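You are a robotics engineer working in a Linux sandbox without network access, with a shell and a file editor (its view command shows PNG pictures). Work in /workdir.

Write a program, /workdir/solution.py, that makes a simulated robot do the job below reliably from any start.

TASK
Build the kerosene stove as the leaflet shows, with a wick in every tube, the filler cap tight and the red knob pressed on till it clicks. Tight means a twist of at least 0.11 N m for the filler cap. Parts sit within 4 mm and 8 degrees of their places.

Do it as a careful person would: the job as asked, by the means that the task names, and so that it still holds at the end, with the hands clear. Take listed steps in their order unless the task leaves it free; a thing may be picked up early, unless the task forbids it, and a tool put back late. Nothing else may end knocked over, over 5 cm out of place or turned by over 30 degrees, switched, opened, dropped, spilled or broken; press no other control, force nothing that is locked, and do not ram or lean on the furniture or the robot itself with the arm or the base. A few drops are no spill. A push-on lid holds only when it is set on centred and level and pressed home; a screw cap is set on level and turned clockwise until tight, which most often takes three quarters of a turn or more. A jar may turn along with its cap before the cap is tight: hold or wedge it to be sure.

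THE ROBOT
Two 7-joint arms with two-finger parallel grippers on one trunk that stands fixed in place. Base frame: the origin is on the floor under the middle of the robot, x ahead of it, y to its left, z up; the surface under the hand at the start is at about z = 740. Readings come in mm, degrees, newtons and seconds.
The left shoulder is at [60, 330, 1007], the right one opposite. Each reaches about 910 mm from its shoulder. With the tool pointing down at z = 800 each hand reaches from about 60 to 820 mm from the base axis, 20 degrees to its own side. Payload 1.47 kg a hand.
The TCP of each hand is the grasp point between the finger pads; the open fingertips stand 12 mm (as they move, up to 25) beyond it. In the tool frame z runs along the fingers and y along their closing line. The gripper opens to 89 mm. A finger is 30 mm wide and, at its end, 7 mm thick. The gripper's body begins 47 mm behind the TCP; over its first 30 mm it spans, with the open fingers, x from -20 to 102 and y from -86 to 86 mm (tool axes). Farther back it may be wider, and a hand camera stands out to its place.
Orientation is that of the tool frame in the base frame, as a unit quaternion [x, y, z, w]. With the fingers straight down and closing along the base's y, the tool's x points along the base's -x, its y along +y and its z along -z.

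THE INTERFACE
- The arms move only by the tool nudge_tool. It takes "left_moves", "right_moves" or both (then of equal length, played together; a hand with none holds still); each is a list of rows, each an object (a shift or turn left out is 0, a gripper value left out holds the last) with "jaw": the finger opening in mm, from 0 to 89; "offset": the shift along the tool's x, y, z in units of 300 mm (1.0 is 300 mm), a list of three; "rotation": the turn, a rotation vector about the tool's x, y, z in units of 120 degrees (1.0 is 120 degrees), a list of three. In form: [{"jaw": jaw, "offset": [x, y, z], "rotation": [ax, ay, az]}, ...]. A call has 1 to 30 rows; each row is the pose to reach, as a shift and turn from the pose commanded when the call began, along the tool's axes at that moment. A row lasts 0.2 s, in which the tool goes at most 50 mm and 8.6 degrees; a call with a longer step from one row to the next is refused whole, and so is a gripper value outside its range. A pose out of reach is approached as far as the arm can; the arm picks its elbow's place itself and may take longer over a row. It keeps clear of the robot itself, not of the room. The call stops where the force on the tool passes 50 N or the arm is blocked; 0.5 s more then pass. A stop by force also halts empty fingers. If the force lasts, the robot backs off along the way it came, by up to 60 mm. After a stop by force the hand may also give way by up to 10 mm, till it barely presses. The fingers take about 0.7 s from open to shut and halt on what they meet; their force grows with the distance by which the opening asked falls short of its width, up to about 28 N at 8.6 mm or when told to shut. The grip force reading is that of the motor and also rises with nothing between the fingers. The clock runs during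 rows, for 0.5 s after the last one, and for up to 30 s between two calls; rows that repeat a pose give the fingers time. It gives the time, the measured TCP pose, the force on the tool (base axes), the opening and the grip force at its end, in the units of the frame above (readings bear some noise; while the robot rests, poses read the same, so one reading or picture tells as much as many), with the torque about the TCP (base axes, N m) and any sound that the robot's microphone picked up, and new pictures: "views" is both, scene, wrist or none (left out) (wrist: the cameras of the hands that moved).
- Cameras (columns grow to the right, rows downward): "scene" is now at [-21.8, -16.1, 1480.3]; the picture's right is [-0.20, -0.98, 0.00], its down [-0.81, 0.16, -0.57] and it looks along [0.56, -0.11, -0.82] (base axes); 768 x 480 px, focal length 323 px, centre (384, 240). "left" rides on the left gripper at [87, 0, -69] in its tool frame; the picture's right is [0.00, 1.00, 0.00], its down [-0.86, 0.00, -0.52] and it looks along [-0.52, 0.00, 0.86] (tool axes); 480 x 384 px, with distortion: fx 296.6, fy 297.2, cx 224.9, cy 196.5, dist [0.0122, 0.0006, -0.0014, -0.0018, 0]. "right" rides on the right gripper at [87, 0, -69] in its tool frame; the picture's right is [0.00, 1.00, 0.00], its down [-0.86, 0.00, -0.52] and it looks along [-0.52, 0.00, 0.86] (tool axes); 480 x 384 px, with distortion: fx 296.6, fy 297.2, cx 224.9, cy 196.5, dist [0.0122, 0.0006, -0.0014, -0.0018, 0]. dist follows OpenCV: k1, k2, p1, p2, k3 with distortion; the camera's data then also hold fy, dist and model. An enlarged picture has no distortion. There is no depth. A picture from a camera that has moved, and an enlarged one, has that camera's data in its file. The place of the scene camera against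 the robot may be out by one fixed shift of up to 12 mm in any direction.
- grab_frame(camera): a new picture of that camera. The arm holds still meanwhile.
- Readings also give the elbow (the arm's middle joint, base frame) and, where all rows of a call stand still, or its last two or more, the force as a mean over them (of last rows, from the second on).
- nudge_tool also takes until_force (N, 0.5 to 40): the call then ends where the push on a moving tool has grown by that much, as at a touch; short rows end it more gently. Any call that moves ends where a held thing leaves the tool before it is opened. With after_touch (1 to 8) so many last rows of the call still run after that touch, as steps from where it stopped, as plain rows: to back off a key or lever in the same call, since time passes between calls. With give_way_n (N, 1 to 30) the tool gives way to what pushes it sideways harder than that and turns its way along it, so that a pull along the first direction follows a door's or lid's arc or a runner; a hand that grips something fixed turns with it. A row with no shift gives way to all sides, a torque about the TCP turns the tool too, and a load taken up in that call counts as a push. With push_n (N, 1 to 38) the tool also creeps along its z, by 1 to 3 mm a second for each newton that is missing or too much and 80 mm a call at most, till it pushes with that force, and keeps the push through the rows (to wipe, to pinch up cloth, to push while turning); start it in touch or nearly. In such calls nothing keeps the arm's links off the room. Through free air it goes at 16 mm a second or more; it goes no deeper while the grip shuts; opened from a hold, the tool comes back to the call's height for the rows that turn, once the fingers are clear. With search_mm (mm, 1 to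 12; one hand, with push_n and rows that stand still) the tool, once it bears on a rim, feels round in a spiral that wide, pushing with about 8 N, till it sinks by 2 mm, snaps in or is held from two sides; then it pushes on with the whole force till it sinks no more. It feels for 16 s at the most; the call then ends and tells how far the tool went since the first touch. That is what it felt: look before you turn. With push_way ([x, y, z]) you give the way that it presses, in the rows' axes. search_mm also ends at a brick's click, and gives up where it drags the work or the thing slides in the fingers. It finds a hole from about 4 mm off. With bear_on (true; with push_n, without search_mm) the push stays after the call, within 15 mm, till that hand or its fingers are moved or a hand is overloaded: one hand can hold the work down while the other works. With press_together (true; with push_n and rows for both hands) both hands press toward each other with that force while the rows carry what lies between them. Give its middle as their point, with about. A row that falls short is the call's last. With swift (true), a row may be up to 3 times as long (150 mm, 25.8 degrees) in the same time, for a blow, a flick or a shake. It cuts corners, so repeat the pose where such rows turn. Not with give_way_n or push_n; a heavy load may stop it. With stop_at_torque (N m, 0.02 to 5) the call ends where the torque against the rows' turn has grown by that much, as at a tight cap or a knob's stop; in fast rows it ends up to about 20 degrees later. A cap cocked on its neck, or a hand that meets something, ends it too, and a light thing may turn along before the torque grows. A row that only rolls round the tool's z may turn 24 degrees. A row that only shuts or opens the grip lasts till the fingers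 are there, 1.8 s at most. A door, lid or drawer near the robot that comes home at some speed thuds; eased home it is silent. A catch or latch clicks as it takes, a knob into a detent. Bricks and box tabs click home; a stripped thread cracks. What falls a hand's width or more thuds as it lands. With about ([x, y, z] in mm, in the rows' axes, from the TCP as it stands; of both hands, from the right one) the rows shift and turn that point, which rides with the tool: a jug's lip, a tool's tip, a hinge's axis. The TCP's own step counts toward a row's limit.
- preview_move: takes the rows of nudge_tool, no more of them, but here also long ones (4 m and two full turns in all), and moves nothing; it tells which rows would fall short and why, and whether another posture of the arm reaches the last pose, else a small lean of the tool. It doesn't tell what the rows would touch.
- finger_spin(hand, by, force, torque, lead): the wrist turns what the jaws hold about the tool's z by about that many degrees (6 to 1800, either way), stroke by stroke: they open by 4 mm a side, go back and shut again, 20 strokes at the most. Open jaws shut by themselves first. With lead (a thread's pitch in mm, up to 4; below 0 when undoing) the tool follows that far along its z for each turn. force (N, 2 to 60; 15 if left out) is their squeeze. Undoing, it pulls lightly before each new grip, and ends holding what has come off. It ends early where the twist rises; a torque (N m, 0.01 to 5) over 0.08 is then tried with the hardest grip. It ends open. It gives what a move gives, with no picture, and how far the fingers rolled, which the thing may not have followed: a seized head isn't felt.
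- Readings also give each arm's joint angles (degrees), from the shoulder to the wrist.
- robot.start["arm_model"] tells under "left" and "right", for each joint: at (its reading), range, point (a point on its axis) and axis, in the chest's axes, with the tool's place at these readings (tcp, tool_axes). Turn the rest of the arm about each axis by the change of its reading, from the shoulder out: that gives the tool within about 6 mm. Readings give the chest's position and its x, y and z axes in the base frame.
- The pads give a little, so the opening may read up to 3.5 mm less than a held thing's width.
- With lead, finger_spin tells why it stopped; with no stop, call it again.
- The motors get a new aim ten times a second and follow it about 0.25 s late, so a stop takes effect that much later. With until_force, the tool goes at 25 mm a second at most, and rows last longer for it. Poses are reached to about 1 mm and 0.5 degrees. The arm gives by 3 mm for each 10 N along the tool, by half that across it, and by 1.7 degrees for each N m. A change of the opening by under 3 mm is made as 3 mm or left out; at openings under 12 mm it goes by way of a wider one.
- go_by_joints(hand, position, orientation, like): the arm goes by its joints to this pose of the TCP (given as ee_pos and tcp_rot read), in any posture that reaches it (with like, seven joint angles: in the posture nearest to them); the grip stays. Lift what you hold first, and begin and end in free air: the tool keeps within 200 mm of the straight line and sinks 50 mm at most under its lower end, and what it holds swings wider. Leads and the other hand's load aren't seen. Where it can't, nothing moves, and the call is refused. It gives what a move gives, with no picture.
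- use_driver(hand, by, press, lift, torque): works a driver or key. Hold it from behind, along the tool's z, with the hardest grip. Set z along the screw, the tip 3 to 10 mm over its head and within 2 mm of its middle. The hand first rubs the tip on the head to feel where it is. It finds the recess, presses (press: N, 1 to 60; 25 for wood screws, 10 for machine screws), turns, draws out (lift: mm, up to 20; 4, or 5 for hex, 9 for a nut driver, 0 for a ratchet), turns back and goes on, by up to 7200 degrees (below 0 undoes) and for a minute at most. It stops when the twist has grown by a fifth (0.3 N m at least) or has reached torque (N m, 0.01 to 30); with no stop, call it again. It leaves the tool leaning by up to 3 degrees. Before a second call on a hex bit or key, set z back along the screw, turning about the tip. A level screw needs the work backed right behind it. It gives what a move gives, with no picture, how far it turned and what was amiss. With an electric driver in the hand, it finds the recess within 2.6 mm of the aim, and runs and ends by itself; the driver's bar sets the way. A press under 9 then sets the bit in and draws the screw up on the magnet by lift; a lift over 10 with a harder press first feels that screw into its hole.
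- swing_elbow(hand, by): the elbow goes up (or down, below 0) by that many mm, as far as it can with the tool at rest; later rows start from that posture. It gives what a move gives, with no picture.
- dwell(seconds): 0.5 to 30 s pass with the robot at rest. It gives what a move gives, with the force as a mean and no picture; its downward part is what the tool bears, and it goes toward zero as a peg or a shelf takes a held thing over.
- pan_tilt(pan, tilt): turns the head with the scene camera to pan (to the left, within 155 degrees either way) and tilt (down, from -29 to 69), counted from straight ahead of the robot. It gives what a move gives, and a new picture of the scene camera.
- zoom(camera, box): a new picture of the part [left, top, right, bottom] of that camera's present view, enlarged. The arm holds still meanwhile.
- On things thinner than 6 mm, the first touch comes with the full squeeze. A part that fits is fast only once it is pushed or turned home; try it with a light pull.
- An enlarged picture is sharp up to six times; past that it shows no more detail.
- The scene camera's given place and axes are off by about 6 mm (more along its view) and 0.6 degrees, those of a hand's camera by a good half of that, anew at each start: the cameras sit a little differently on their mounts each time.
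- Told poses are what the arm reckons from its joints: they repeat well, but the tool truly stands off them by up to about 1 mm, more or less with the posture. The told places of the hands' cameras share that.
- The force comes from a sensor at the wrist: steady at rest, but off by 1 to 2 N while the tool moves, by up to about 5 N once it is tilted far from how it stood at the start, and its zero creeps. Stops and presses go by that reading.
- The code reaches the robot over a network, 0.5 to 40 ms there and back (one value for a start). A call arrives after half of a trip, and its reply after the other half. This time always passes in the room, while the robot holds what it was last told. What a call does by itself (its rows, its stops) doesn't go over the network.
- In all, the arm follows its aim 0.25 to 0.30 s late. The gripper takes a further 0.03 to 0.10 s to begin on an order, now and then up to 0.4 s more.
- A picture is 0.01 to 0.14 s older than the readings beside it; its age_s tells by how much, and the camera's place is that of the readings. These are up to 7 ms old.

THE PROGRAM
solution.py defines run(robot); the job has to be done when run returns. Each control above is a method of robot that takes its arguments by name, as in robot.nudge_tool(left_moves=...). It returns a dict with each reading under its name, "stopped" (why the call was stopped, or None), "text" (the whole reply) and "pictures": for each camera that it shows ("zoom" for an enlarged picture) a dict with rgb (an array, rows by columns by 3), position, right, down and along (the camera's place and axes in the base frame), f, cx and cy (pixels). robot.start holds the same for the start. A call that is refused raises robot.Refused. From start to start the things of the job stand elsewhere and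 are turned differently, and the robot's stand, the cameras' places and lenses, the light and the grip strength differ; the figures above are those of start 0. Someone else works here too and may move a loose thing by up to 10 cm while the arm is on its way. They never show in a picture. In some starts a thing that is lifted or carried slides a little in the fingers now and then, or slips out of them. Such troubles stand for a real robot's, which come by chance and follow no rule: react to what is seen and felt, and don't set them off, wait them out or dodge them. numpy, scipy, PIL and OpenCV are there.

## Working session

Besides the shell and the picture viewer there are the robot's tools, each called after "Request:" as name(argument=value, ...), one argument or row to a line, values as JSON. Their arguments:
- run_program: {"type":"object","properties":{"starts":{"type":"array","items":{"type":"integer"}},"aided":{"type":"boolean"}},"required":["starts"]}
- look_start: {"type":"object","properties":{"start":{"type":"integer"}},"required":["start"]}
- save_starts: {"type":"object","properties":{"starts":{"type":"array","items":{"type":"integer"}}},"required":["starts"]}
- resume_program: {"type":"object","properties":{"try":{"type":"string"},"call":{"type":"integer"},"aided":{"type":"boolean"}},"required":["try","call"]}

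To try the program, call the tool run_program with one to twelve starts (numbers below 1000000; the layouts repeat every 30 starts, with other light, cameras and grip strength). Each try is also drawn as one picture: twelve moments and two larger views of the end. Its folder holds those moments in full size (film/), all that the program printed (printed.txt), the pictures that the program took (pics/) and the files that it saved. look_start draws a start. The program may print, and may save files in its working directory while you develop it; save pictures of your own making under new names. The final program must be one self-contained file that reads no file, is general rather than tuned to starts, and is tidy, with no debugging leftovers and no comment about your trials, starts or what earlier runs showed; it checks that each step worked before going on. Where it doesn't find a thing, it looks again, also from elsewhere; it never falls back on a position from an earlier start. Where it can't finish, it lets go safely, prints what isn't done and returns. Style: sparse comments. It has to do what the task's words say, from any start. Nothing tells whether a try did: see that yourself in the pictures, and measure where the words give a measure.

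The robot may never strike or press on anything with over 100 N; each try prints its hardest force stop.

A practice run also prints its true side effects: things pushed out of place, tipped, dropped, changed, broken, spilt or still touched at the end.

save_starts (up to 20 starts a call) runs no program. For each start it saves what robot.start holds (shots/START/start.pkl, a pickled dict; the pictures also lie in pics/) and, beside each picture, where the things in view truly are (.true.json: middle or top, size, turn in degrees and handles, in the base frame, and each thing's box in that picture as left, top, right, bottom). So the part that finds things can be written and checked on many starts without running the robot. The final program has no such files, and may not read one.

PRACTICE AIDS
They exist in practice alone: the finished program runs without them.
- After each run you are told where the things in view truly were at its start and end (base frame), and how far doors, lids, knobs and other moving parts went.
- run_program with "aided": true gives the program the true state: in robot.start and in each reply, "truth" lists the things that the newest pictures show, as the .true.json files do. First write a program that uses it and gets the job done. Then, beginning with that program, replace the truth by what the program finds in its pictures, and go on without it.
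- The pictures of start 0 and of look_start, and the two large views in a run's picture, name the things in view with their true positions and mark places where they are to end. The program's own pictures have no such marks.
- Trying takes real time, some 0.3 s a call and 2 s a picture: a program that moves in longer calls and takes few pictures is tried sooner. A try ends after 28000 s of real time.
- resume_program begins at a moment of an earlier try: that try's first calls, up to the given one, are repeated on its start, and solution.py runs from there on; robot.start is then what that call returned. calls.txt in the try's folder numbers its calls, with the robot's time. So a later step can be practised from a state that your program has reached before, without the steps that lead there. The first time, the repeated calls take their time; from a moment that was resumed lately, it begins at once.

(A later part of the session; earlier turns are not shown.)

View /workdir/runs/052_start277/film.png

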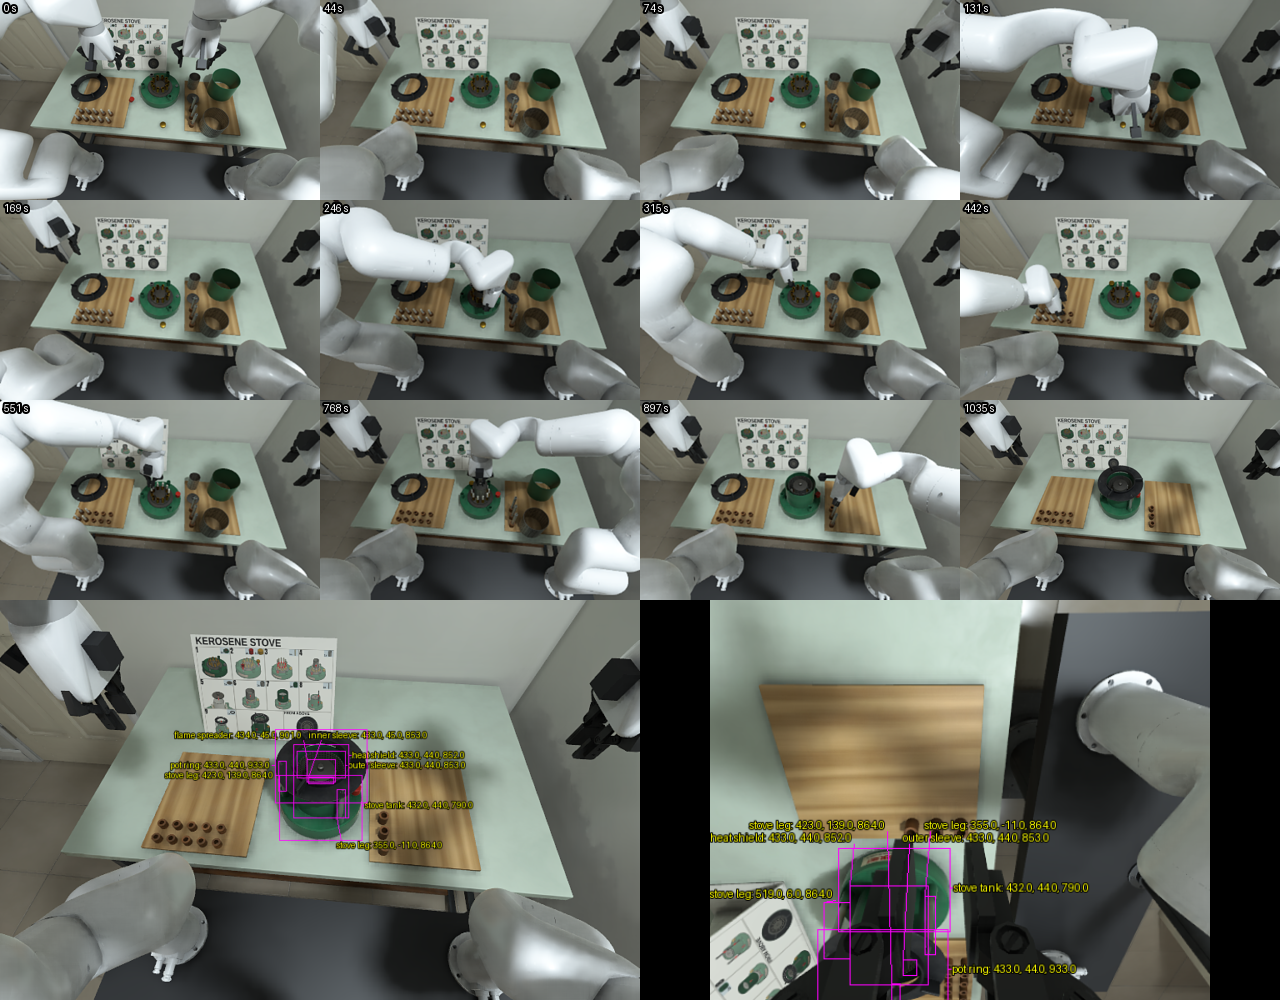

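```bash
cd /workdir; sed -n 290,660p solution.py
```

```text
def told_pose(picture):
    pose = shift(*picture['position'])
    axes = np.column_stack([picture['right'], picture['down'], picture['along']])
    pose[:3, :3] = Rotation.from_matrix(axes).as_matrix()
    return pose


def grain_of(image, sigma):
    """Edge direction as a doubled angle, near length 1 close to a clear edge."""
    gx, gy = (cv2.Sobel(image, cv2.CV_32F, *way, scale=sigma / 8) for way in ((1, 0), (0, 1)))
    xx, yy, xy = (gx * gx).sum(2), (gy * gy).sum(2), (gx * gy).sum(2)
    floor = 0.012 ** 2 + 2 * np.median((xx + yy)[::4, ::4])
    return np.dstack([xx - yy, 2 * xy]) / (xx + yy + floor)[..., None]


class Camera:
    def __init__(self, name, picture, arm=None):
        self.name, self.arm = name, arm
        self.mount = inverse(arm.pose) @ told_pose(picture) if arm else told_pose(picture)
        self.size = np.array(picture['rgb'].shape[1::-1])
        self.f, self.centre = picture['f'], np.array([picture['cx'], picture['cy']])
        self.doubt = np.array([2.5, 2.5, 5, 0.3, 0.3, 0.3] if arm else [9, 9, 14, 0.6, 0.6, 0.6])
        self.error = np.eye(4)
        self.white = None

    def box(self, point, radius):
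        """The part of the picture around a point; None if the point is out of sight."""
        local = carry(inverse(self.arm.pose @ self.mount if self.arm else self.mount), point)
        middle = local[:2] / max(local[2], 1) * self.f + self.centre
        if (middle < 0).any() or (middle > self.size).any():
            return None
        half = self.size / 2 * np.clip(2 * self.f * radius / local[2] / self.size[1], 1 / 6, 1)
        middle = np.clip(middle, half, self.size - half)
        return [int(round(edge)) for edge in np.r_[middle - half, middle + half]]


class View:
    """An undistorted picture, its camera and where the hands and the arms' links stood.
    Before is an earlier view from the same place."""

    def __init__(self, picture, camera, hands, links):
        self.camera, self.hands, self.links = camera, hands, links
        self.rgb = picture['rgb']
        self.size = np.array(self.rgb.shape[1::-1])
        self.f, self.centre = picture['f'], np.array([picture['cx'], picture['cy']]) - 0.5
        self.told = told_pose(picture)
        self.play = 0.002
        self.traits = {}
        self.before = None

    @property
    def pose(self):
        return self.told @ self.camera.error

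    @property
    def eye(self):
        return self.pose[:3, 3]

    def project(self, points):
        local = carry(inverse(self.pose), points)
        return local[..., :2] / np.maximum(local[..., 2:], 1) * self.f + self.centre

    def covers(self, pixels, margin=3):
        return ((pixels > margin) & (pixels < self.size - 1 - margin)).all(-1)

    def scale(self, point):
        """Pixels per mm."""
        return self.f / max(carry(inverse(self.pose), point)[2], 30)

    def edges_of(self, things):
        """A tree in which to look up the edge points of these things."""
        rows = [np.zeros((0, 4))]
        for thing in things:
            key = thing.shape, (inverse(self.pose) @ thing.pose).tobytes()
            if key not in self.traits:
                self.traits[key] = Outline(self, thing.shape, thing.pose, thing.pose, (), 2.0, 0).traits
            rows += [self.traits[key]] * bool(thing.shape.tubes)
        return cKDTree(np.vstack(rows))

    def unexplained(self, things, scale):
        """255 where neither the robot nor an edge of these things shows."""
        mask = self.free.copy()
        for pixel in self.edges_of(things).data[:, :2].round().astype(int).tolist():
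            cv2.circle(mask, pixel, round(1.5 + 1.5 * scale), 0, -1)
        return mask

    def robot_hides(self, points):
        eye = self.eye
        rays, links = (points - eye) / norm(points - eye)[:, None], self.links - eye
        along = np.maximum(rays @ links.T, 0)
        hidden = (norm(links) ** 2 - along ** 2 < LINK_RADIUS ** 2).any(1)
        return hidden | np.any([hand_hides(pose, width, points, eye) for pose, width in self.hands], 0)

    @functools.lru_cache(maxsize=6)
    def closed(self, holes):
        """The picture without dark dots of up to so many pixels."""
        return cv2.morphologyEx(self.rgb, cv2.MORPH_CLOSE, cv2.getStructuringElement(cv2.MORPH_ELLIPSE, (holes, holes)))

    @functools.lru_cache(maxsize=10)
    def blurred(self, sigma, holes=1):
        return cv2.GaussianBlur(np.sqrt(self.closed(holes).astype(np.float32) / 255), (0, 0), sigma)

    @functools.lru_cache(maxsize=40)
    def grain(self, sigma, holes):
        return np.int16(GRAIN_UNIT * grain_of(self.blurred(sigma, holes), sigma))

    def tones(self):
        """Redness, yellowness and lightness, in logarithms."""
        logs = 2 * np.log(self.blurred(1.0) + 0.03)
        return np.dstack([logs[..., 0] - logs[..., 1], logs[..., 1] - logs[..., 2], logs.max(2)]).astype(np.float16)

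    def free(self):
        """255 where the robot is not in the way."""
        pixels = np.stack(np.meshgrid(*(np.arange(4, n, 8) for n in self.size)), -1)
        rays = np.dstack([(pixels - self.centre) / self.f, np.ones(pixels.shape[:2])])
        free = ~self.robot_hides(carry(self.pose, 900 * rays.reshape(-1, 3))).reshape(pixels.shape[:2])
        return cv2.resize(cv2.erode(np.uint8(free) * 255, None), self.rgb.shape[1::-1])

    def changed(self):
        """1 near what is new in the picture, apart from soft shadows."""
        old, new, patch = self.before.blurred(1.0), self.blurred(1.0), np.ones((5, 5))
        new = new - cv2.GaussianBlur(np.clip(new - old, -0.06, 0.06), (0, 0), 15)
        change = np.maximum(new - cv2.dilate(old, patch), cv2.erode(old, patch) - new).max(2)
        return cv2.dilate(np.clip(change * 60 - 0.7, 0, 1), patch)

    @functools.lru_cache(maxsize=60)
    def painted(self, paint):
        """How well each free pixel matches a paint, and how free it is."""
        low, high = np.float32(paint).T + np.float32(self.camera.white)
        inside = np.minimum(self.tones - low, high - self.tones) / np.float32([0.1, 0.14, 0.3])
        return np.dstack([np.uint8(np.clip(inside + 0.5, 0, 1).prod(2) * self.free), self.free])


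def sample(image, pixels):
    """Values of a map at a (rows, columns, 2) array of pixels; 0 outside it."""
    pixels = np.asarray(pixels, np.float32)
    return np.concatenate([cv2.remap(image, pixels[i:i + 30000], None, cv2.INTER_LINEAR)
                           for i in range(0, len(pixels), 30000)])


def agreement(grain, pixels, tangents):
    """From -1 to 1: how well the picture's edges run along the tangents."""
    tx, ty = tangents[..., 0], tangents[..., 1]
    found = sample(grain, pixels) / np.float32(GRAIN_UNIT)
    return (found[..., 0] * (ty * ty - tx * tx) - found[..., 1] * 2 * tx * ty) / (tx * tx + ty * ty + 1e-12)


class Outline:
    """A shape's visible edge points in a view and how they follow small motions about given axes."""

    def __init__(self, view, shape, pose, axes, others, spacing, slip):
        self.view, eye = view, view.eye
        self.scale = view.scale(axes[:3, 3])
        points, tangents = shape.edges(carry(inverse(pose), eye), spacing / self.scale)
        points, tangents = carry(pose, points), tangents @ pose[:3, :3].T
        self.holes = int(shape.holes * view.scale(points[points[:, 2].argmax()])) | 1 if len(points) else 1
        across = norm(np.cross(tangents, points - eye)) / norm(points - eye)
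        shown = np.diff(np.floor(np.cumsum(np.minimum(1, 2 * across))), prepend=0) > 0
        shown &= view.covers(view.project(points))
        shown[shown] = ~view.robot_hides(points[shown])
        for other in others:
            shown[shown] = ~other.hides(points[shown], eye)
        self.points, self.count = points[shown], shown.sum()
        self.pixels = view.project(self.points) + slip * self.scale
        self.tangents = view.project(self.points + 0.1 * tangents[shown]) - view.project(self.points)
        self.normals = self.tangents[:, ::-1] * [1, -1] / (norm(self.tangents)[:, None] + 1e-12)
        self.flow = self.flow_about(axes)

    def flow_about(self, axes):
        ways, arm = axes[:3, :3].T, self.points - axes[:3, 3]
        moves = [way + 0 * arm for way in ways] + [np.cross(np.radians(way), arm) for way in ways]
        pixels = self.view.project(self.points)
        return np.stack([self.view.project(self.points + 0.01 * move) - pixels for move in moves], 2) * 100

    @property
    def traits(self):
        """Place and direction of each point, as coordinates in which to compare outlines."""
        x, y = self.normals.T
        return np.c_[self.pixels, 4 * (x * x - y * y), 8 * x * y]

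    def support(self, changes, tolerance):
        return self.agreements(changes, tolerance).sum(1)

    def agreements(self, changes=np.zeros((1, 6)), tolerance=1.5):
        pixels = self.pixels + np.einsum('nij,mj->mni', self.flow, changes, optimize=True)
        sigma = 2 ** (max(0, round(2 * np.log2(max(tolerance, 0.1) / 1.5))) / 2)
        return agreement(self.view.grain(sigma, self.holes), pixels, self.tangents.astype(np.float32))

    def offsets(self, width):
        """Distance along each normal to the likeliest edge, and a weight for it."""
        steps = np.arange(-width - 1, width + 1.1, 0.5)
        line = self.pixels[:, None] + steps[:, None] * self.normals[:, None]
        along = 1.3 * self.normals[:, None, ::-1] * [1, -1]
        profile = sum(sample(self.view.blurred(0.8, self.holes), line + k * along) for k in (-1, 0, 1)) / 3
        slope, steps = norm(profile[:, 2:] - profile[:, :-2]), steps[2:-2]
        before, here, after = slope[:, :-2], slope[:, 1:-1], slope[:, 2:]
        peaks = here * (here >= before) * (here >= after)
        best = (np.sqrt(peaks) * np.exp(-(steps / width) ** 2)).argmax(1)
        a, b, c, peak = (rows[np.arange(self.count), best] for rows in (before, here, after, peaks))
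        offset = steps[best] + 0.5 * np.clip(0.5 * (a - c) / (a - 2 * b + c - 1e-9), -1, 1)
        return offset, (peak > 0.01) * peak / (peak + 0.03)


class Fit:
    """Finds a shape's pose in views. Motions count along and about the axes; doubt is their spread."""

    def __init__(self, shape, pose, axes, doubt, views, others=()):
        self.shape, self.start, self.axes, self.views, self.others = shape, pose, axes, views, others
        self.doubt = np.maximum(np.array(doubt, float), 1e-3)
        self.change = np.zeros(6)
        self.slips = {view: np.zeros(2) for view in views}
        self.seen = 0

    @property
    def pose(self):
        return self.axes @ motion(self.change) @ inverse(self.axes) @ self.start

    def outlines(self, spacing=4.0):
        axes = self.axes @ shift(*self.change[:3])
        outlines = [Outline(view, self.shape, self.pose, axes, self.others, spacing, self.slips[view])
                    for view in self.views]
        return [outline for outline in outlines if outline.count >= 6]

    def search(self, rounds=6, tries=500):
        """Narrows a cloud of guesses down on the best supported pose."""
        dice = np.random.default_rng(0)
        cover = np.diag(self.doubt ** 2)
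        for _ in range(rounds):
            outlines = self.outlines(6.0)
            if not outlines:
                break
            changes = dice.multivariate_normal(np.zeros(6), cover, tries, method='eigh')
            changes[0] = score = 0
            for outline in outlines:
                across = np.einsum('ni,nij->nj', outline.normals, outline.flow)
                stray = np.sqrt(np.mean((across @ cover * across).sum(1)))
                score = score + outline.support(changes, min(0.6 * stray, 12)) / np.sqrt(outline.count)
            score = score / sum(np.sqrt(outline.count) for outline in outlines)
            score -= 0.004 * (((self.change + changes) / self.doubt) ** 2).sum(1)
            best = changes[np.argsort(-score)[:tries // 25]]
            self.change = self.change + best[:5].mean(0)
            cover = 0.8 * np.cov(best.T) + 0.2 * cover
        return self

    def align(self):
        """Lets each view slip to where it fits best; refining then shares out what they differ by."""
        for view in self.views:
            axes = shift(*self.axes[:3, 3] - view.eye) @ view.pose
            single = Fit(self.shape, self.pose, axes, [1.5, 1.5, 0, 0, 0, 0], [view], self.others)
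            self.slips[view] = single.search(4, 200).change[:2]
        return self

    def refine(self, widths=(3, 2, 1.5, 1.5), calibrate=False):
        """Least squares on the nearest edges, with the cameras' mounting errors if asked."""
        cameras = list({view.camera.name: view.camera for view in self.views}.values()) if calibrate else []
        shared = 6 + 6 * len(cameras)
        for width in widths:
            outlines = self.outlines()
            rows, offsets, weights = [], [], []
            for i, outline in enumerate(outlines):
                row = np.zeros((outline.count, shared + 2 * len(outlines)))
                row[:, :6] = np.einsum('ni,nij->nj', outline.normals, outline.flow)
                if calibrate:
                    k = 6 + 6 * cameras.index(outline.view.camera)
                    row[:, k:k + 6] = -np.einsum('ni,nij->nj', outline.normals, outline.flow_about(outline.view.pose))
                row[:, shared + 2 * i:shared + 2 * i + 2] = outline.normals * outline.scale
                offset, weight = outline.offsets(width)
                rows.append(row), offsets.append(offset), weights.append(weight)
            if not outlines:
                break
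            rows, offsets, weights = np.vstack(rows), np.concatenate(offsets), np.concatenate(weights)
            so_far = np.concatenate([self.change] + [np.r_[c.error[:3, 3], turn_of(c.error)] for c in cameras]
                                    + [self.slips[outline.view] for outline in outlines])
            play = [[o.view.play * (100 + norm(o.view.eye - self.axes[:3, 3]))] * 2 for o in outlines]
            prior = np.concatenate([self.doubt] + [c.doubt for c in cameras] + play) ** -2
            step = np.zeros(len(prior))
            for _ in range(5):
                robust = weights / (1 + ((offsets - rows @ step) / (width / 3)) ** 2)
                normal = rows.T * robust @ rows + np.diag(prior)
                step = np.linalg.solve(normal, rows.T @ (robust * offsets) - prior * so_far)
            self.change = self.change + step[:6]
            for outline, slip in zip(outlines, step[shared:].reshape(-1, 2)):
                self.slips[outline.view] += slip
            for i, camera in enumerate(cameras):
                camera.error = camera.error @ motion(step[6 + 6 * i:12 + 6 * i])
        return self

    def evidence(self, spacing=4.0):
        """For each view the edge points that no other thing accounts for, and the support for them."""
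        for outline in self.outlines(spacing):
            own = outline.view.edges_of(self.others).query(outline.traits, distance_upper_bound=3)[0] > 3
            yield outline.view, outline.pixels[own], outline.agreements()[0, own]

    def quality(self, spacing=4.0):
        """Near 0 for a wrong pose, toward 1 for a right one."""
        support = np.concatenate([[]] + [support for *_, support in self.evidence(spacing)])
        self.seen = len(support)
        return float(support.sum() / (self.seen + 10))

    def weaker_side(self):
        """The quality on the worse side of the axis; low for a rod that is fitted to some single edge."""
        total = seen = 0
        for view, pixels, support in self.evidence():
            foot, top = view.project(carry(self.pose, np.outer([0, 50], UP)))
            left = (pixels - foot) @ ((top - foot)[::-1] * [1, -1]) > 0
            total += len(support) * min((support[side].sum() + 1) / (side.sum() + 3) for side in (left, ~left))
            seen += len(support)
        return float(total / (seen + 1))


def balance(camera, views, middle):
    """Takes the colour of the table's top, the least red of the light ones, as the white from which paints count."""
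    x, y = np.meshgrid(np.arange(-170, 171, 10.0), np.arange(-550, 551, 10.0))
    points = np.stack([x + middle[0], y + middle[1], 0 * x + TABLE], -1)
    tones = []
    for view in views:
        if view.camera is camera:
            pixels = view.project(points)
            tones.append(sample(np.float32(view.tones), pixels)[view.covers(pixels)])
    tones = np.vstack(tones)
    tones = tones[(np.abs(tones[:, 0] + 0.1) < 0.3) & (np.abs(tones[:, 1] - 0.1) < 0.4)]
    tones = tones[tones[:, 2] > np.percentile(tones[:, 2], 35)]
    camera.white = np.percentile(tones, 12, 0)
    for _ in range(4):
        camera.white = np.median(tones[np.abs(tones[:, 0] - camera.white[0]) < 0.05], 0)


# ---------------------------------------------------------------- the parts

# Paints: ranges of redness, yellowness and lightness.
GREEN = (-3, -0.18), (-1, 1), (-3, 1)
RED = (0.55, 4), (-1, 0.5), (-1.2, 2)
BRASS = (0.02, 0.5), (0.48, 4), (-1.1, 2)
BROWN = (0.34, 0.8), (0.1, 1.2), (-2.2, -0.3)
WOOD = (0.16, 0.42), (0.12, 0.5), (-0.9, 1)
PALE = (-0.05, 0.19), (-0.15, 0.15), (-0.7, 1)
GREY = (-0.08, 0.18), (-0.2, 0.17), (-1.4, -0.25)
DARK = (-0.14, 0.4), (-0.5, 0.5), (-4, -0.42)
NEUTRAL = (-0.1, 0.19), (-0.2, 0.17), (-1.6, 1)
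BARE = (-0.08, 0.08), (-0.12, 0.12), (-0.8, 0.4)

STEEP = 46, -46, 53, -53, 60, -60, 75, -75, 90, -90


@dataclass(frozen=True)
class Grip:
    """The fingers close on the axis, or on a wall at the offset, and reach from top down to level."""
    width: float
    level: float
    top: float
    offset: float = 0.0
    cost: float = 0.0
    tilts = 0, 12, -12, 22, -22, 31, -31, 39, -39, 46, -46

    def pose(self, tilt, side=1):
        """The tool in the part's frame, with the pads centred on the gripped stretch."""
        bite, slope = self.top - self.level, np.tan(np.radians(abs(tilt))) + 1e-9
        across = max(min(31 * np.cos(np.radians(tilt)), bite / slope) - bite * slope, 0) / 2
        way = 1 if tilt >= 0 else -1
        return (shift(way * across, side * self.offset, self.level) @ tool_down(0, tilt)
                @ shift(way * 15.5, 0, -fingertip(self.width)))


@dataclass(frozen=True)
class FlankGrip:
    """For a lying part: the leading corner of the pads stands at level and only so far beyond the axis."""
    width: float
    level: float
```

Request:
run_program(
  starts=[278,279,280,281,282,283,284,285,286,287],
)

```text
start 278: the program ran to its end; ended at 944 s after 606 calls; force stops 0; side effects: none; picture: runs/053_start278/film.png
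truly, at the start (base frame, mm): stove tank middle [516.0, 54.0, 790.0], turned 178.0 degrees; wick middle [328.0, 432.0, 776.0], turned -87.0 degrees; wick middle [331.0, 392.0, 776.0], turned -87.0 degrees; wick middle [333.0, 352.0, 776.0], turned -87.0 degrees; wick middle [335.0, 312.0, 776.0], turned -87.0 degrees; wick middle [337.0, 272.0, 776.0], turned -87.0 degrees; wick middle [370.0, 435.0, 776.0], turned -87.0 degrees; wick middle [373.0, 395.0, 776.0], turned -87.0 degrees; wick middle [375.0, 355.0, 776.0], turned -87.0 degrees; wick middle [377.0, 315.0, 776.0], turned -87.0 degrees; wick middle [379.0, 275.0, 776.0], turned -87.0 degrees; inner sleeve middle [667.0, -133.0, 789.0], turned -111.0 degrees; outer sleeve middle [359.0, -364.0, 797.0], turned 177.0 degrees; heat shield middle [668.0, -312.0, 804.0], turned 74.0 degrees; flame spreader middle [517.0, -142.0, 762.0], turned -88.0 degrees; stove leg middle [353.0, -137.0, 818.0], turned -88.0 degrees
truly, at the end (base frame, mm): stove tank middle [516.0, 54.0, 790.0], turned 178.0 degrees; wick middle [473.0, 42.0, 838.0], turned -123.0 degrees; wick middle [488.0, 19.0, 838.0], turned -139.0 degrees; wick middle [513.0, 10.0, 838.0], turned -129.0 degrees; wick middle [540.0, 17.0, 838.0], turned -114.0 degrees; wick middle [557.0, 38.0, 838.0], turned -110.0 degrees; wick middle [474.0, 68.0, 838.0], turned -139.0 degrees; wick middle [491.0, 90.0, 838.0], turned -129.0 degrees; wick middle [518.0, 97.0, 838.0], turned -119.0 degrees; wick middle [543.0, 88.0, 838.0], turned -109.0 degrees; wick middle [557.0, 66.0, 838.0], turned -104.0 degrees; inner sleeve middle [515.0, 54.0, 853.0], turned -89.0 degrees; outer sleeve middle [516.0, 54.0, 853.0], turned -137.0 degrees; heat shield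 middle [515.0, 54.0, 852.0], turned 111.0 degrees; flame spreader middle [515.0, 55.0, 901.0], turned -67.0 degrees; stove leg middle [435.0, 105.0, 864.0], turned -70.0 degrees
The stove is built.

start 279: the program ran to its end; ended at 610 s after 388 calls; force stops 0; side effects: none; picture: runs/053_start279/film.png
truly, at the start (base frame, mm): stove tank middle [723.0, 12.0, 790.0], turned -90.0 degrees; wick middle [552.0, 411.0, 776.0], turned -93.0 degrees; wick middle [550.0, 371.0, 776.0], turned -93.0 degrees; wick middle [547.0, 331.0, 776.0], turned -93.0 degrees; wick middle [545.0, 291.0, 776.0], turned -93.0 degrees; wick middle [543.0, 251.0, 776.0], turned -93.0 degrees; wick middle [594.0, 408.0, 776.0], turned -93.0 degrees; wick middle [592.0, 368.0, 776.0], turned -93.0 degrees; wick middle [589.0, 328.0, 776.0], turned -93.0 degrees; wick middle [587.0, 288.0, 776.0], turned -93.0 degrees; wick middle [584.0, 248.0, 776.0], turned -93.0 degrees; inner sleeve middle [855.0, -164.0, 788.0], turned -53.0 degrees; outer sleeve middle [563.0, -367.0, 799.0], turned -161.0 degrees; heat shield middle [756.0, -390.0, 806.0], turned 25.0 degrees; flame spreader middle [712.0, -214.0, 762.0], turned 147.0 degrees; stove leg middle [550.0, -180.0, 818.0], turned -90.0 degrees
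truly, at the end (base frame, mm): stove tank middle [769.0, -16.0, 790.0], turned -90.0 degrees; wick middle [552.0, 411.0, 776.0], turned -93.0 degrees; wick middle [550.0, 371.0, 776.0], turned -93.0 degrees; wick middle [547.0, 331.0, 776.0], turned -93.0 degrees; wick middle [545.0, 291.0, 776.0], turned -93.0 degrees; wick middle [543.0, 251.0, 776.0], turned -93.0 degrees; wick middle [594.0, 408.0, 776.0], turned -93.0 degrees; wick middle [592.0, 368.0, 776.0], turned -93.0 degrees; wick middle [589.0, 328.0, 776.0], turned -93.0 degrees; wick middle [587.0, 288.0, 776.0], turned -93.0 degrees; wick middle [584.0, 248.0, 776.0], turned -93.0 degrees; inner sleeve middle [855.0, -164.0, 788.0], turned -53.0 degrees; outer sleeve middle [563.0, -367.0, 799.0], turned -161.0 degrees; heat shield middle [756.0, -390.0, 806.0], turned 25.0 degrees; flame spreader middle [712.0, -214.0, 762.0], turned 147.0 degrees; stove leg middle [550.0, -180.0, 818.0], turned -90.0 degrees
Trying again: the red knob is not where it was.
Trying again: no hand can turn the filler cap.
Trying again: no hand can turn the filler cap.
Trying again: no hand can turn the filler cap.
Trying again: no hand can turn the filler cap.
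Trying again: no hand can turn the filler cap.
Trying again: no hand can turn the filler cap.
Trying again: no hand can turn the filler cap.
Trying again: no hand can turn the filler cap.
Trying again: no hand can turn the filler cap.
Stopping: it failed again and again.
Not done: 1 x filler cap, 10 x wick, 1 x inner sleeve, 1 x flame spreader, 1 x outer sleeve, 1 x heat shield, 3 x leg, 1 x pot ring.

start 280: the program ran to its end; ended at 992 s after 628 calls; force stops 0; side effects: none; picture: runs/053_start280/film.png
truly, at the start (base frame, mm): stove tank middle [436.0, -30.0, 790.0], turned -5.0 degrees; wick middle [312.0, 347.0, 776.0], turned -86.0 degrees; wick middle [315.0, 307.0, 776.0], turned -86.0 degrees; wick middle [318.0, 267.0, 776.0], turned -86.0 degrees; wick middle [321.0, 227.0, 776.0], turned -86.0 degrees; wick middle [323.0, 187.0, 776.0], turned -86.0 degrees; wick middle [354.0, 350.0, 776.0], turned -86.0 degrees; wick middle [357.0, 310.0, 776.0], turned -86.0 degrees; wick middle [360.0, 270.0, 776.0], turned -86.0 degrees; wick middle [362.0, 230.0, 776.0], turned -86.0 degrees; wick middle [365.0, 190.0, 776.0], turned -86.0 degrees; inner sleeve middle [690.0, -131.0, 782.0], turned 10.0 degrees; outer sleeve middle [308.0, -347.0, 799.0], turned -54.0 degrees; heat shield middle [532.0, -486.0, 805.0], turned -61.0 degrees; flame spreader middle [463.0, -240.0, 762.0], turned -90.0 degrees; stove leg middle [300.0, -230.0, 818.0], turned -90.0 degrees
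truly, at the end (base frame, mm): stove tank middle [435.0, -31.0, 790.0], turned -4.0 degrees; wick middle [407.0, -63.0, 838.0], turned -130.0 degrees; wick middle [431.0, -74.0, 838.0], turned -121.0 degrees; wick middle [458.0, -67.0, 838.0], turned -110.0 degrees; wick middle [476.0, -47.0, 838.0], turned -101.0 degrees; wick middle [394.0, -13.0, 838.0], turned -130.0 degrees; wick middle [412.0, 7.0, 838.0], turned -125.0 degrees; wick middle [438.0, 14.0, 838.0], turned -110.0 degrees; wick middle [464.0, 3.0, 838.0], turned -105.0 degrees; wick middle [478.0, -20.0, 838.0], turned -106.0 degrees; inner sleeve middle [436.0, -30.0, 853.0], turned 30.0 degrees; outer sleeve middle [435.0, -30.0, 853.0], turned 47.0 degrees; heat shield middle [435.0, -30.0, 852.0], turned -6.0 degrees; flame spreader middle [436.0, -30.0, 901.0], turned -64.0 degrees; stove leg middle [349.0, -71.0, 864.0], turned -75.0 degrees; stove leg middle [443.0, 64.0, 864.0], turned -54.0 degrees
The stove is built.

start 281: the program ran to its end; ended at 996 s after 643 calls; force stops 0; side effects: none; picture: runs/053_start281/film.png
truly, at the start (base frame, mm): stove tank middle [618.0, 128.0, 790.0], turned 0.0 degrees; wick middle [445.0, 505.0, 776.0], turned -90.0 degrees; wick middle [445.0, 465.0, 776.0], turned -90.0 degrees; wick middle [445.0, 425.0, 776.0], turned -90.0 degrees; wick middle [445.0, 385.0, 776.0], turned -90.0 degrees; wick middle [445.0, 345.0, 776.0], turned -90.0 degrees; wick middle [487.0, 505.0, 776.0], turned -90.0 degrees; wick middle [487.0, 465.0, 776.0], turned -90.0 degrees; wick middle [487.0, 425.0, 776.0], turned -90.0 degrees; wick middle [487.0, 385.0, 776.0], turned -90.0 degrees; wick middle [487.0, 345.0, 776.0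], turned -90.0 degrees; inner sleeve middle [875.0, 23.0, 782.0], turned 146.0 degrees; outer sleeve middle [463.0, -182.0, 799.0], turned 75.0 degrees; heat shield middle [726.0, -309.0, 804.0], turned 162.0 degrees; flame spreader middle [612.0, -134.0, 762.0], turned -73.0 degrees; stove leg middle [450.0, -80.0, 818.0], turned -90.0 degrees
truly, at the end (base frame, mm): stove tank middle [618.0, 128.0, 790.0], turned 0.0 degrees; wick middle [577.0, 142.0, 838.0], turned -140.0 degrees; wick middle [593.0, 93.0, 838.0], turned -140.0 degrees; wick middle [619.0, 84.0, 838.0], turned -130.0 degrees; wick middle [645.0, 93.0, 838.0], turned -120.0 degrees; wick middle [661.0, 114.0, 838.0], turned -110.0 degrees; wick middle [576.0, 115.0, 838.0], turned -135.0 degrees; wick middle [593.0, 164.0, 838.0], turned -125.0 degrees; wick middle [619.0, 172.0, 838.0], turned -120.0 degrees; wick middle [645.0, 164.0, 838.0], turned -115.0 degrees; wick middle [660.0, 142.0, 838.0], turned -110.0 degrees; inner sleeve middle [619.0, 127.0, 853.0], turned -149.0 degrees; outer sleeve middle [618.0, 128.0, 853.0], turned 106.0 degrees; heat shield middle [618.0, 127.0, 852.0], turned -158.0 degrees; flame spreader middle [620.0, 127.0, 901.0], turned -53.0 degrees; stove leg middle [536.0, 81.0, 864.0], turned -70.0 degrees
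The stove is built.

start 282: the program ran to its end; ended at 1033 s after 643 calls; force stops 0; side effects: none; picture: runs/053_start282/film.png
truly, at the start (base frame, mm): stove tank middle [615.0, 10.0, 790.0], turned -90.0 degrees; wick middle [463.0, 399.0, 776.0], turned -87.0 degrees; wick middle [465.0, 359.0, 776.0], turned -87.0 degrees; wick middle [466.0, 319.0, 776.0], turned -87.0 degrees; wick middle [468.0, 279.0, 776.0], turned -87.0 degrees; wick middle [470.0, 239.0, 776.0], turned -87.0 degrees; wick middle [505.0, 401.0, 776.0], turned -87.0 degrees; wick middle [507.0, 361.0, 776.0], turned -87.0 degrees; wick middle [508.0, 321.0, 776.0], turned -87.0 degrees; wick middle [510.0, 281.0, 776.0], turned -87.0 degrees; wick middle [512.0, 241.0, 776.0], turned -87.0 degrees; inner sleeve middle [739.0, -183.0, 791.0], turned -17.0 degrees; outer sleeve middle [428.0, -278.0, 799.0], turned 105.0 degrees; heat shield middle [767.0, -341.0, 804.0], turned 61.0 degrees; flame spreader middle [604.0, -193.0, 762.0], turned -89.0 degrees; stove leg middle [441.0, -186.0, 818.0], turned -89.0 degrees
truly, at the end (base frame, mm): stove tank middle [616.0, 10.0, 790.0], turned -90.0 degrees; wick middle [571.0, 10.0, 838.0], turned -127.0 degrees; wick middle [579.0, -16.0, 838.0], turned -127.0 degrees; wick middle [602.0, -32.0, 838.0], turned -117.0 degrees; wick middle [629.0, -31.0, 838.0], turned -112.0 degrees; wick middle [651.0, -16.0, 838.0], turned -107.0 degrees; wick middle [580.0, 35.0, 838.0], turned -127.0 degrees; wick middle [602.0, 52.0, 838.0], turned -118.0 degrees; wick middle [629.0, 52.0, 838.0], turned -112.0 degrees; wick middle [652.0, 36.0, 838.0], turned -107.0 degrees; wick middle [660.0, 10.0,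 838.0], turned -102.0 degrees; inner sleeve middle [615.0, 10.0, 853.0], turned 3.0 degrees; outer sleeve middle [616.0, 10.0, 853.0], turned 125.0 degrees; heat shield middle [615.0, 10.0, 852.0], turned 97.0 degrees; flame spreader middle [615.0, 11.0, 901.0], turned -74.0 degrees; stove leg middle [567.0, 93.0, 864.0], turned -69.0 degrees
The stove is built.

start 283: the program ran to its end; ended at 1020 s after 646 calls; force stops 0; side effects: none; picture: runs/053_start283/film.png
truly, at the start (base frame, mm): stove tank middle [520.0, 13.0, 790.0], turned -82.0 degrees; wick middle [345.0, 405.0, 776.0], turned -90.0 degrees; wick middle [345.0, 365.0, 776.0], turned -90.0 degrees; wick middle [345.0, 325.0, 776.0], turned -90.0 degrees; wick middle [345.0, 285.0, 776.0], turned -90.0 degrees; wick middle [345.0, 245.0, 776.0], turned -90.0 degrees; wick middle [387.0, 405.0, 776.0], turned -90.0 degrees; wick middle [387.0, 365.0, 776.0], turned -90.0 degrees; wick middle [387.0, 325.0, 776.0], turned -90.0 degrees; wick middle [387.0, 285.0, 776.0], turned -90.0 degrees; wick middle [387.0, 245.0, 776.0], turned -90.0 degrees; inner sleeve middle [371.0, -415.0, 791.0], turned 61.0 degrees; outer sleeve middle [349.0, -277.0, 799.0], turned 159.0 degrees; heat shield middle [616.0, -411.0, 804.0], turned 45.0 degrees; flame spreader middle [513.0, -190.0, 762.0], turned -90.0 degrees; stove leg middle [350.0, -180.0, 818.0], turned -90.0 degrees
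truly, at the end (base frame, mm): stove tank middle [583.0, 22.0, 790.0], turned -82.0 degrees; wick middle [539.0, 16.0, 838.0], turned -131.0 degrees; wick middle [551.0, -8.0, 838.0], turned -132.0 degrees; wick middle [576.0, -21.0, 838.0], turned -122.0 degrees; wick middle [602.0, -18.0, 838.0], turned -117.0 degrees; wick middle [615.0, 52.0, 838.0], turned -103.0 degrees; wick middle [544.0, 42.0, 838.0], turned -132.0 degrees; wick middle [564.0, 61.0, 838.0], turned -122.0 degrees; wick middle [591.0, 65.0, 838.0], turned -117.0 degrees; wick middle [622.0, 1.0, 838.0], turned -112.0 degrees; wick middle [627.0, 28.0, 838.0], turned -102.0 degrees; inner sleeve middle [584.0, 23.0, 853.0], turned 108.0 degrees; outer sleeve middle [583.0, 22.0, 853.0], turned -168.0 degrees; heat shield middle [583.0, 23.0, 852.0], turned 90.0 degrees; flame spreader middle [583.0, 23.0, 901.0], turned -72.0 degrees; stove leg middle [525.0, 97.0, 864.0], turned -72.0 degrees
Trying again: the tank is not where it was.
The stove is built.

start 284: the program ran to its end; ended at 1034 s after 642 calls; force stops 0; side effects: none; picture: runs/053_start284/film.png
truly, at the start (base frame, mm): stove tank middle [419.0, 50.0, 790.0], turned -94.0 degrees; wick middle [231.0, 436.0, 776.0], turned -87.0 degrees; wick middle [234.0, 396.0, 776.0], turned -87.0 degrees; wick middle [236.0, 356.0, 776.0], turned -87.0 degrees; wick middle [238.0, 317.0, 776.0], turned -87.0 degrees; wick middle [240.0, 277.0, 776.0], turned -87.0 degrees; wick middle [273.0, 439.0, 776.0], turned -87.0 degrees; wick middle [275.0, 399.0, 776.0], turned -87.0 degrees; wick middle [278.0, 359.0, 776.0], turned -87.0 degrees; wick middle [280.0, 319.0, 776.0], turned -87.0 degrees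; wick middle [282.0, 279.0, 776.0], turned -87.0 degrees; inner sleeve middle [636.0, -127.0, 782.0], turned -42.0 degrees; outer sleeve middle [251.0, -318.0, 799.0], turned 163.0 degrees; heat shield middle [523.0, -287.0, 806.0], turned 177.0 degrees; flame spreader middle [413.0, -140.0, 762.0], turned -90.0 degrees; stove leg middle [250.0, -130.0, 818.0], turned -90.0 degrees
truly, at the end (base frame, mm): stove tank middle [419.0, 50.0, 790.0], turned -94.0 degrees; wick middle [436.0, 91.0, 838.0], turned -115.0 degrees; wick middle [382.0, 27.0, 838.0], turned -30.0 degrees; wick middle [402.0, 9.0, 838.0], turned -145.0 degrees; wick middle [430.0, 8.0, 838.0], turned 160.0 degrees; wick middle [453.0, 22.0, 838.0], turned -155.0 degrees; wick middle [463.0, 47.0, 838.0], turned -110.0 degrees; inner sleeve middle [420.0, 50.0, 853.0], turned -21.0 degrees; outer sleeve middle [420.0, 50.0, 853.0], turned -54.0 degrees; heat shield middle [420.0, 50.0, 852.0], turned -150.0 degrees; flame spreader middle [420.0, 50.0, 901.0], turned -74.0 degrees; stove leg middle [366.0, -29.0, 864.0], turned -74.0 degrees; stove leg middle [377.0, 135.0, 864.0], turned -21.0 degrees; stove leg middle [514.0, 44.0, 864.0], turned -84.0 degrees; pot ring middle [420.0, 49.0, 933.0], turned -94.0 degrees; filler cap middle [461.0, -34.0, 810.0], turned 5.0 degrees
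The stove is built.

start 285: the program ran to its end; ended at 1113 s after 680 calls; force stops 0; side effects: none; picture: runs/053_start285/film.png
truly, at the start (base frame, mm): stove tank middle [402.0, 70.0, 790.0], turned -87.0 degrees; wick middle [245.0, 455.0, 776.0], turned -90.0 degrees; wick middle [245.0, 415.0, 776.0], turned -90.0 degrees; wick middle [245.0, 375.0, 776.0], turned -90.0 degrees; wick middle [245.0, 335.0, 776.0], turned -90.0 degrees; wick middle [245.0, 295.0, 776.0], turned -90.0 degrees; wick middle [287.0, 455.0, 776.0], turned -90.0 degrees; wick middle [287.0, 415.0, 776.0], turned -90.0 degrees; wick middle [287.0, 375.0, 776.0], turned -90.0 degrees; wick middle [287.0, 335.0, 776.0], turned -90.0 degrees; wick middle [287.0, 295.0, 776.0], turned -90.0 degrees; inner sleeve middle [562.0, -150.0, 790.0], turned 148.0 degrees; outer sleeve middle [308.0, -277.0, 799.0], turned 162.0 degrees; heat shield middle [506.0, -365.0, 804.0], turned -173.0 degrees; flame spreader middle [413.0, -140.0, 762.0], turned -90.0 degrees; stove leg middle [250.0, -130.0, 818.0], turned -90.0 degrees
truly, at the end (base frame, mm): stove tank middle [402.0, 69.0, 790.0], turned -87.0 degrees; wick middle [358.0, 66.0, 838.0], turned -177.0 degrees; wick middle [367.0, 41.0, 838.0], turned -157.0 degrees; wick middle [391.0, 26.0, 838.0], turned -143.0 degrees; wick middle [418.0, 28.0, 838.0], turned 177.0 degrees; wick middle [364.0, 93.0, 838.0], turned -157.0 degrees; wick middle [387.0, 110.0, 838.0], turned -147.0 degrees; wick middle [414.0, 112.0, 838.0], turned -132.0 degrees; wick middle [436.0, 96.0, 838.0], turned -122.0 degrees; inner sleeve middle [402.0, 69.0, 853.0], turned -178.0 degrees; outer sleeve middle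 [402.0, 70.0, 853.0], turned -165.0 degrees; heat shield middle [402.0, 69.0, 852.0], turned -120.0 degrees; flame spreader middle [403.0, 70.0, 901.0], turned -67.0 degrees; stove leg middle [350.0, 149.0, 864.0], turned -77.0 degrees; stove leg middle [358.0, -16.0, 864.0], turned -77.0 degrees; stove leg middle [497.0, 74.0, 864.0], turned -77.0 degrees
Trying again: the outer sleeve is not where it was.
The stove is built.

start 286: the program ran to its end; ended at 1155 s after 742 calls; force stops 0; side effects: none; picture: runs/053_start286/film.png
truly, at the start (base frame, mm): stove tank middle [615.0, -90.0, 790.0], turned -90.0 degrees; wick middle [428.0, 283.0, 776.0], turned -84.0 degrees; wick middle [432.0, 243.0, 776.0], turned -84.0 degrees; wick middle [436.0, 203.0, 776.0], turned -84.0 degrees; wick middle [440.0, 163.0, 776.0], turned -84.0 degrees; wick middle [443.0, 124.0, 776.0], turned -84.0 degrees; wick middle [470.0, 287.0, 776.0], turned -84.0 degrees; wick middle [473.0, 247.0, 776.0], turned -84.0 degrees; wick middle [477.0, 207.0, 776.0], turned -84.0 degrees; wick middle [481.0, 168.0, 776.0], turned -84.0 degrees; wick middle [485.0, 128.0, 776.0], turned -84.0 degrees; inner sleeve middle [710.0, -290.0, 791.0], turned -90.0 degrees; outer sleeve middle [458.0, -449.0, 799.0], turned 57.0 degrees; heat shield middle [715.0, -474.0, 806.0], turned -145.0 degrees; flame spreader middle [613.0, -290.0, 762.0], turned -90.0 degrees; stove leg middle [450.0, -280.0, 818.0], turned -90.0 degrees
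truly, at the end (base frame, mm): stove tank middle [616.0, -90.0, 790.0], turned -90.0 degrees; wick middle [572.0, -90.0, 838.0], turned -114.0 degrees; wick middle [580.0, -64.0, 838.0], turned -79.0 degrees; wick middle [601.0, -132.0, 838.0], turned -120.0 degrees; wick middle [630.0, -132.0, 838.0], turned -120.0 degrees; wick middle [651.0, -115.0, 838.0], turned -115.0 degrees; wick middle [580.0, -116.0, 838.0], turned -119.0 degrees; wick middle [602.0, -48.0, 838.0], turned -115.0 degrees; wick middle [630.0, -48.0, 838.0], turned -104.0 degrees; wick middle [652.0, -64.0, 838.0], turned -104.0 degrees; wick middle [660.0, -90.0, 838.0], turned -109.0 degrees; inner sleeve middle [616.0, -90.0, 853.0], turned -71.0 degrees; outer sleeve middle [616.0, -90.0, 853.0], turned 96.0 degrees; heat shield middle [615.0, -90.0, 852.0], turned -109.0 degrees; flame spreader middle [616.0, -90.0, 901.0], turned -70.0 degrees; stove leg middle [568.0, -8.0, 864.0], turned -59.0 degrees
Trying again: the inner sleeve slipped out of the fingers.
Trying again: the pot ring slipped out of the fingers.
The stove is built.

start 287: the program ran to its end; ended at 1147 s after 700 calls; force stops 0; side effects: none; picture: runs/053_start287/film.png
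truly, at the start (base frame, mm): stove tank middle [570.0, 58.0, 790.0], turned -180.0 degrees; wick middle [378.0, 430.0, 776.0], turned -87.0 degrees; wick middle [380.0, 391.0, 776.0], turned -87.0 degrees; wick middle [382.0, 351.0, 776.0], turned -87.0 degrees; wick middle [385.0, 311.0, 776.0], turned -87.0 degrees; wick middle [387.0, 271.0, 776.0], turned -87.0 degrees; wick middle [419.0, 433.0, 776.0], turned -87.0 degrees; wick middle [422.0, 393.0, 776.0], turned -87.0 degrees; wick middle [424.0, 353.0, 776.0], turned -87.0 degrees; wick middle [427.0, 313.0, 776.0], turned -87.0 degrees; wick middle [429.0, 273.0, 776.0], turned -87.0 degrees; inner sleeve middle [739.0, -132.0, 788.0], turned 126.0 degrees; outer sleeve middle [420.0, -301.0, 799.0], turned 41.0 degrees; heat shield middle [688.0, -297.0, 806.0], turned -82.0 degrees; flame spreader middle [578.0, -142.0, 762.0], turned -84.0 degrees; stove leg middle [415.0, -149.0, 818.0], turned -84.0 degrees
truly, at the end (base frame, mm): stove tank middle [568.0, 58.0, 790.0], turned 180.0 degrees; wick middle [526.0, 44.0, 838.0], turned -142.0 degrees; wick middle [542.0, 23.0, 838.0], turned -144.0 degrees; wick middle [568.0, 14.0, 838.0], turned -117.0 degrees; wick middle [594.0, 23.0, 838.0], turned -117.0 degrees; wick middle [610.0, 44.0, 838.0], turned -99.0 degrees; wick middle [526.0, 71.0, 838.0], turned -132.0 degrees; wick middle [542.0, 94.0, 838.0], turned -123.0 degrees; wick middle [568.0, 102.0, 838.0], turned -112.0 degrees; wick middle [594.0, 93.0, 838.0], turned -107.0 degrees; wick middle [610.0, 70.0, 838.0], turned -102.0 degrees; inner sleeve middle [568.0, 58.0, 853.0], turned 146.0 degrees; outer sleeve middle [568.0, 59.0, 853.0], turned 72.0 degrees; heat shield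 middle [568.0, 57.0, 852.0], turned -48.0 degrees; flame spreader middle [569.0, 58.0, 901.0], turned -64.0 degrees; stove leg middle [486.0, 106.0, 864.0], turned -64.0 degrees
Trying again: the pot ring slipped out of the fingers.
The stove is built.
```

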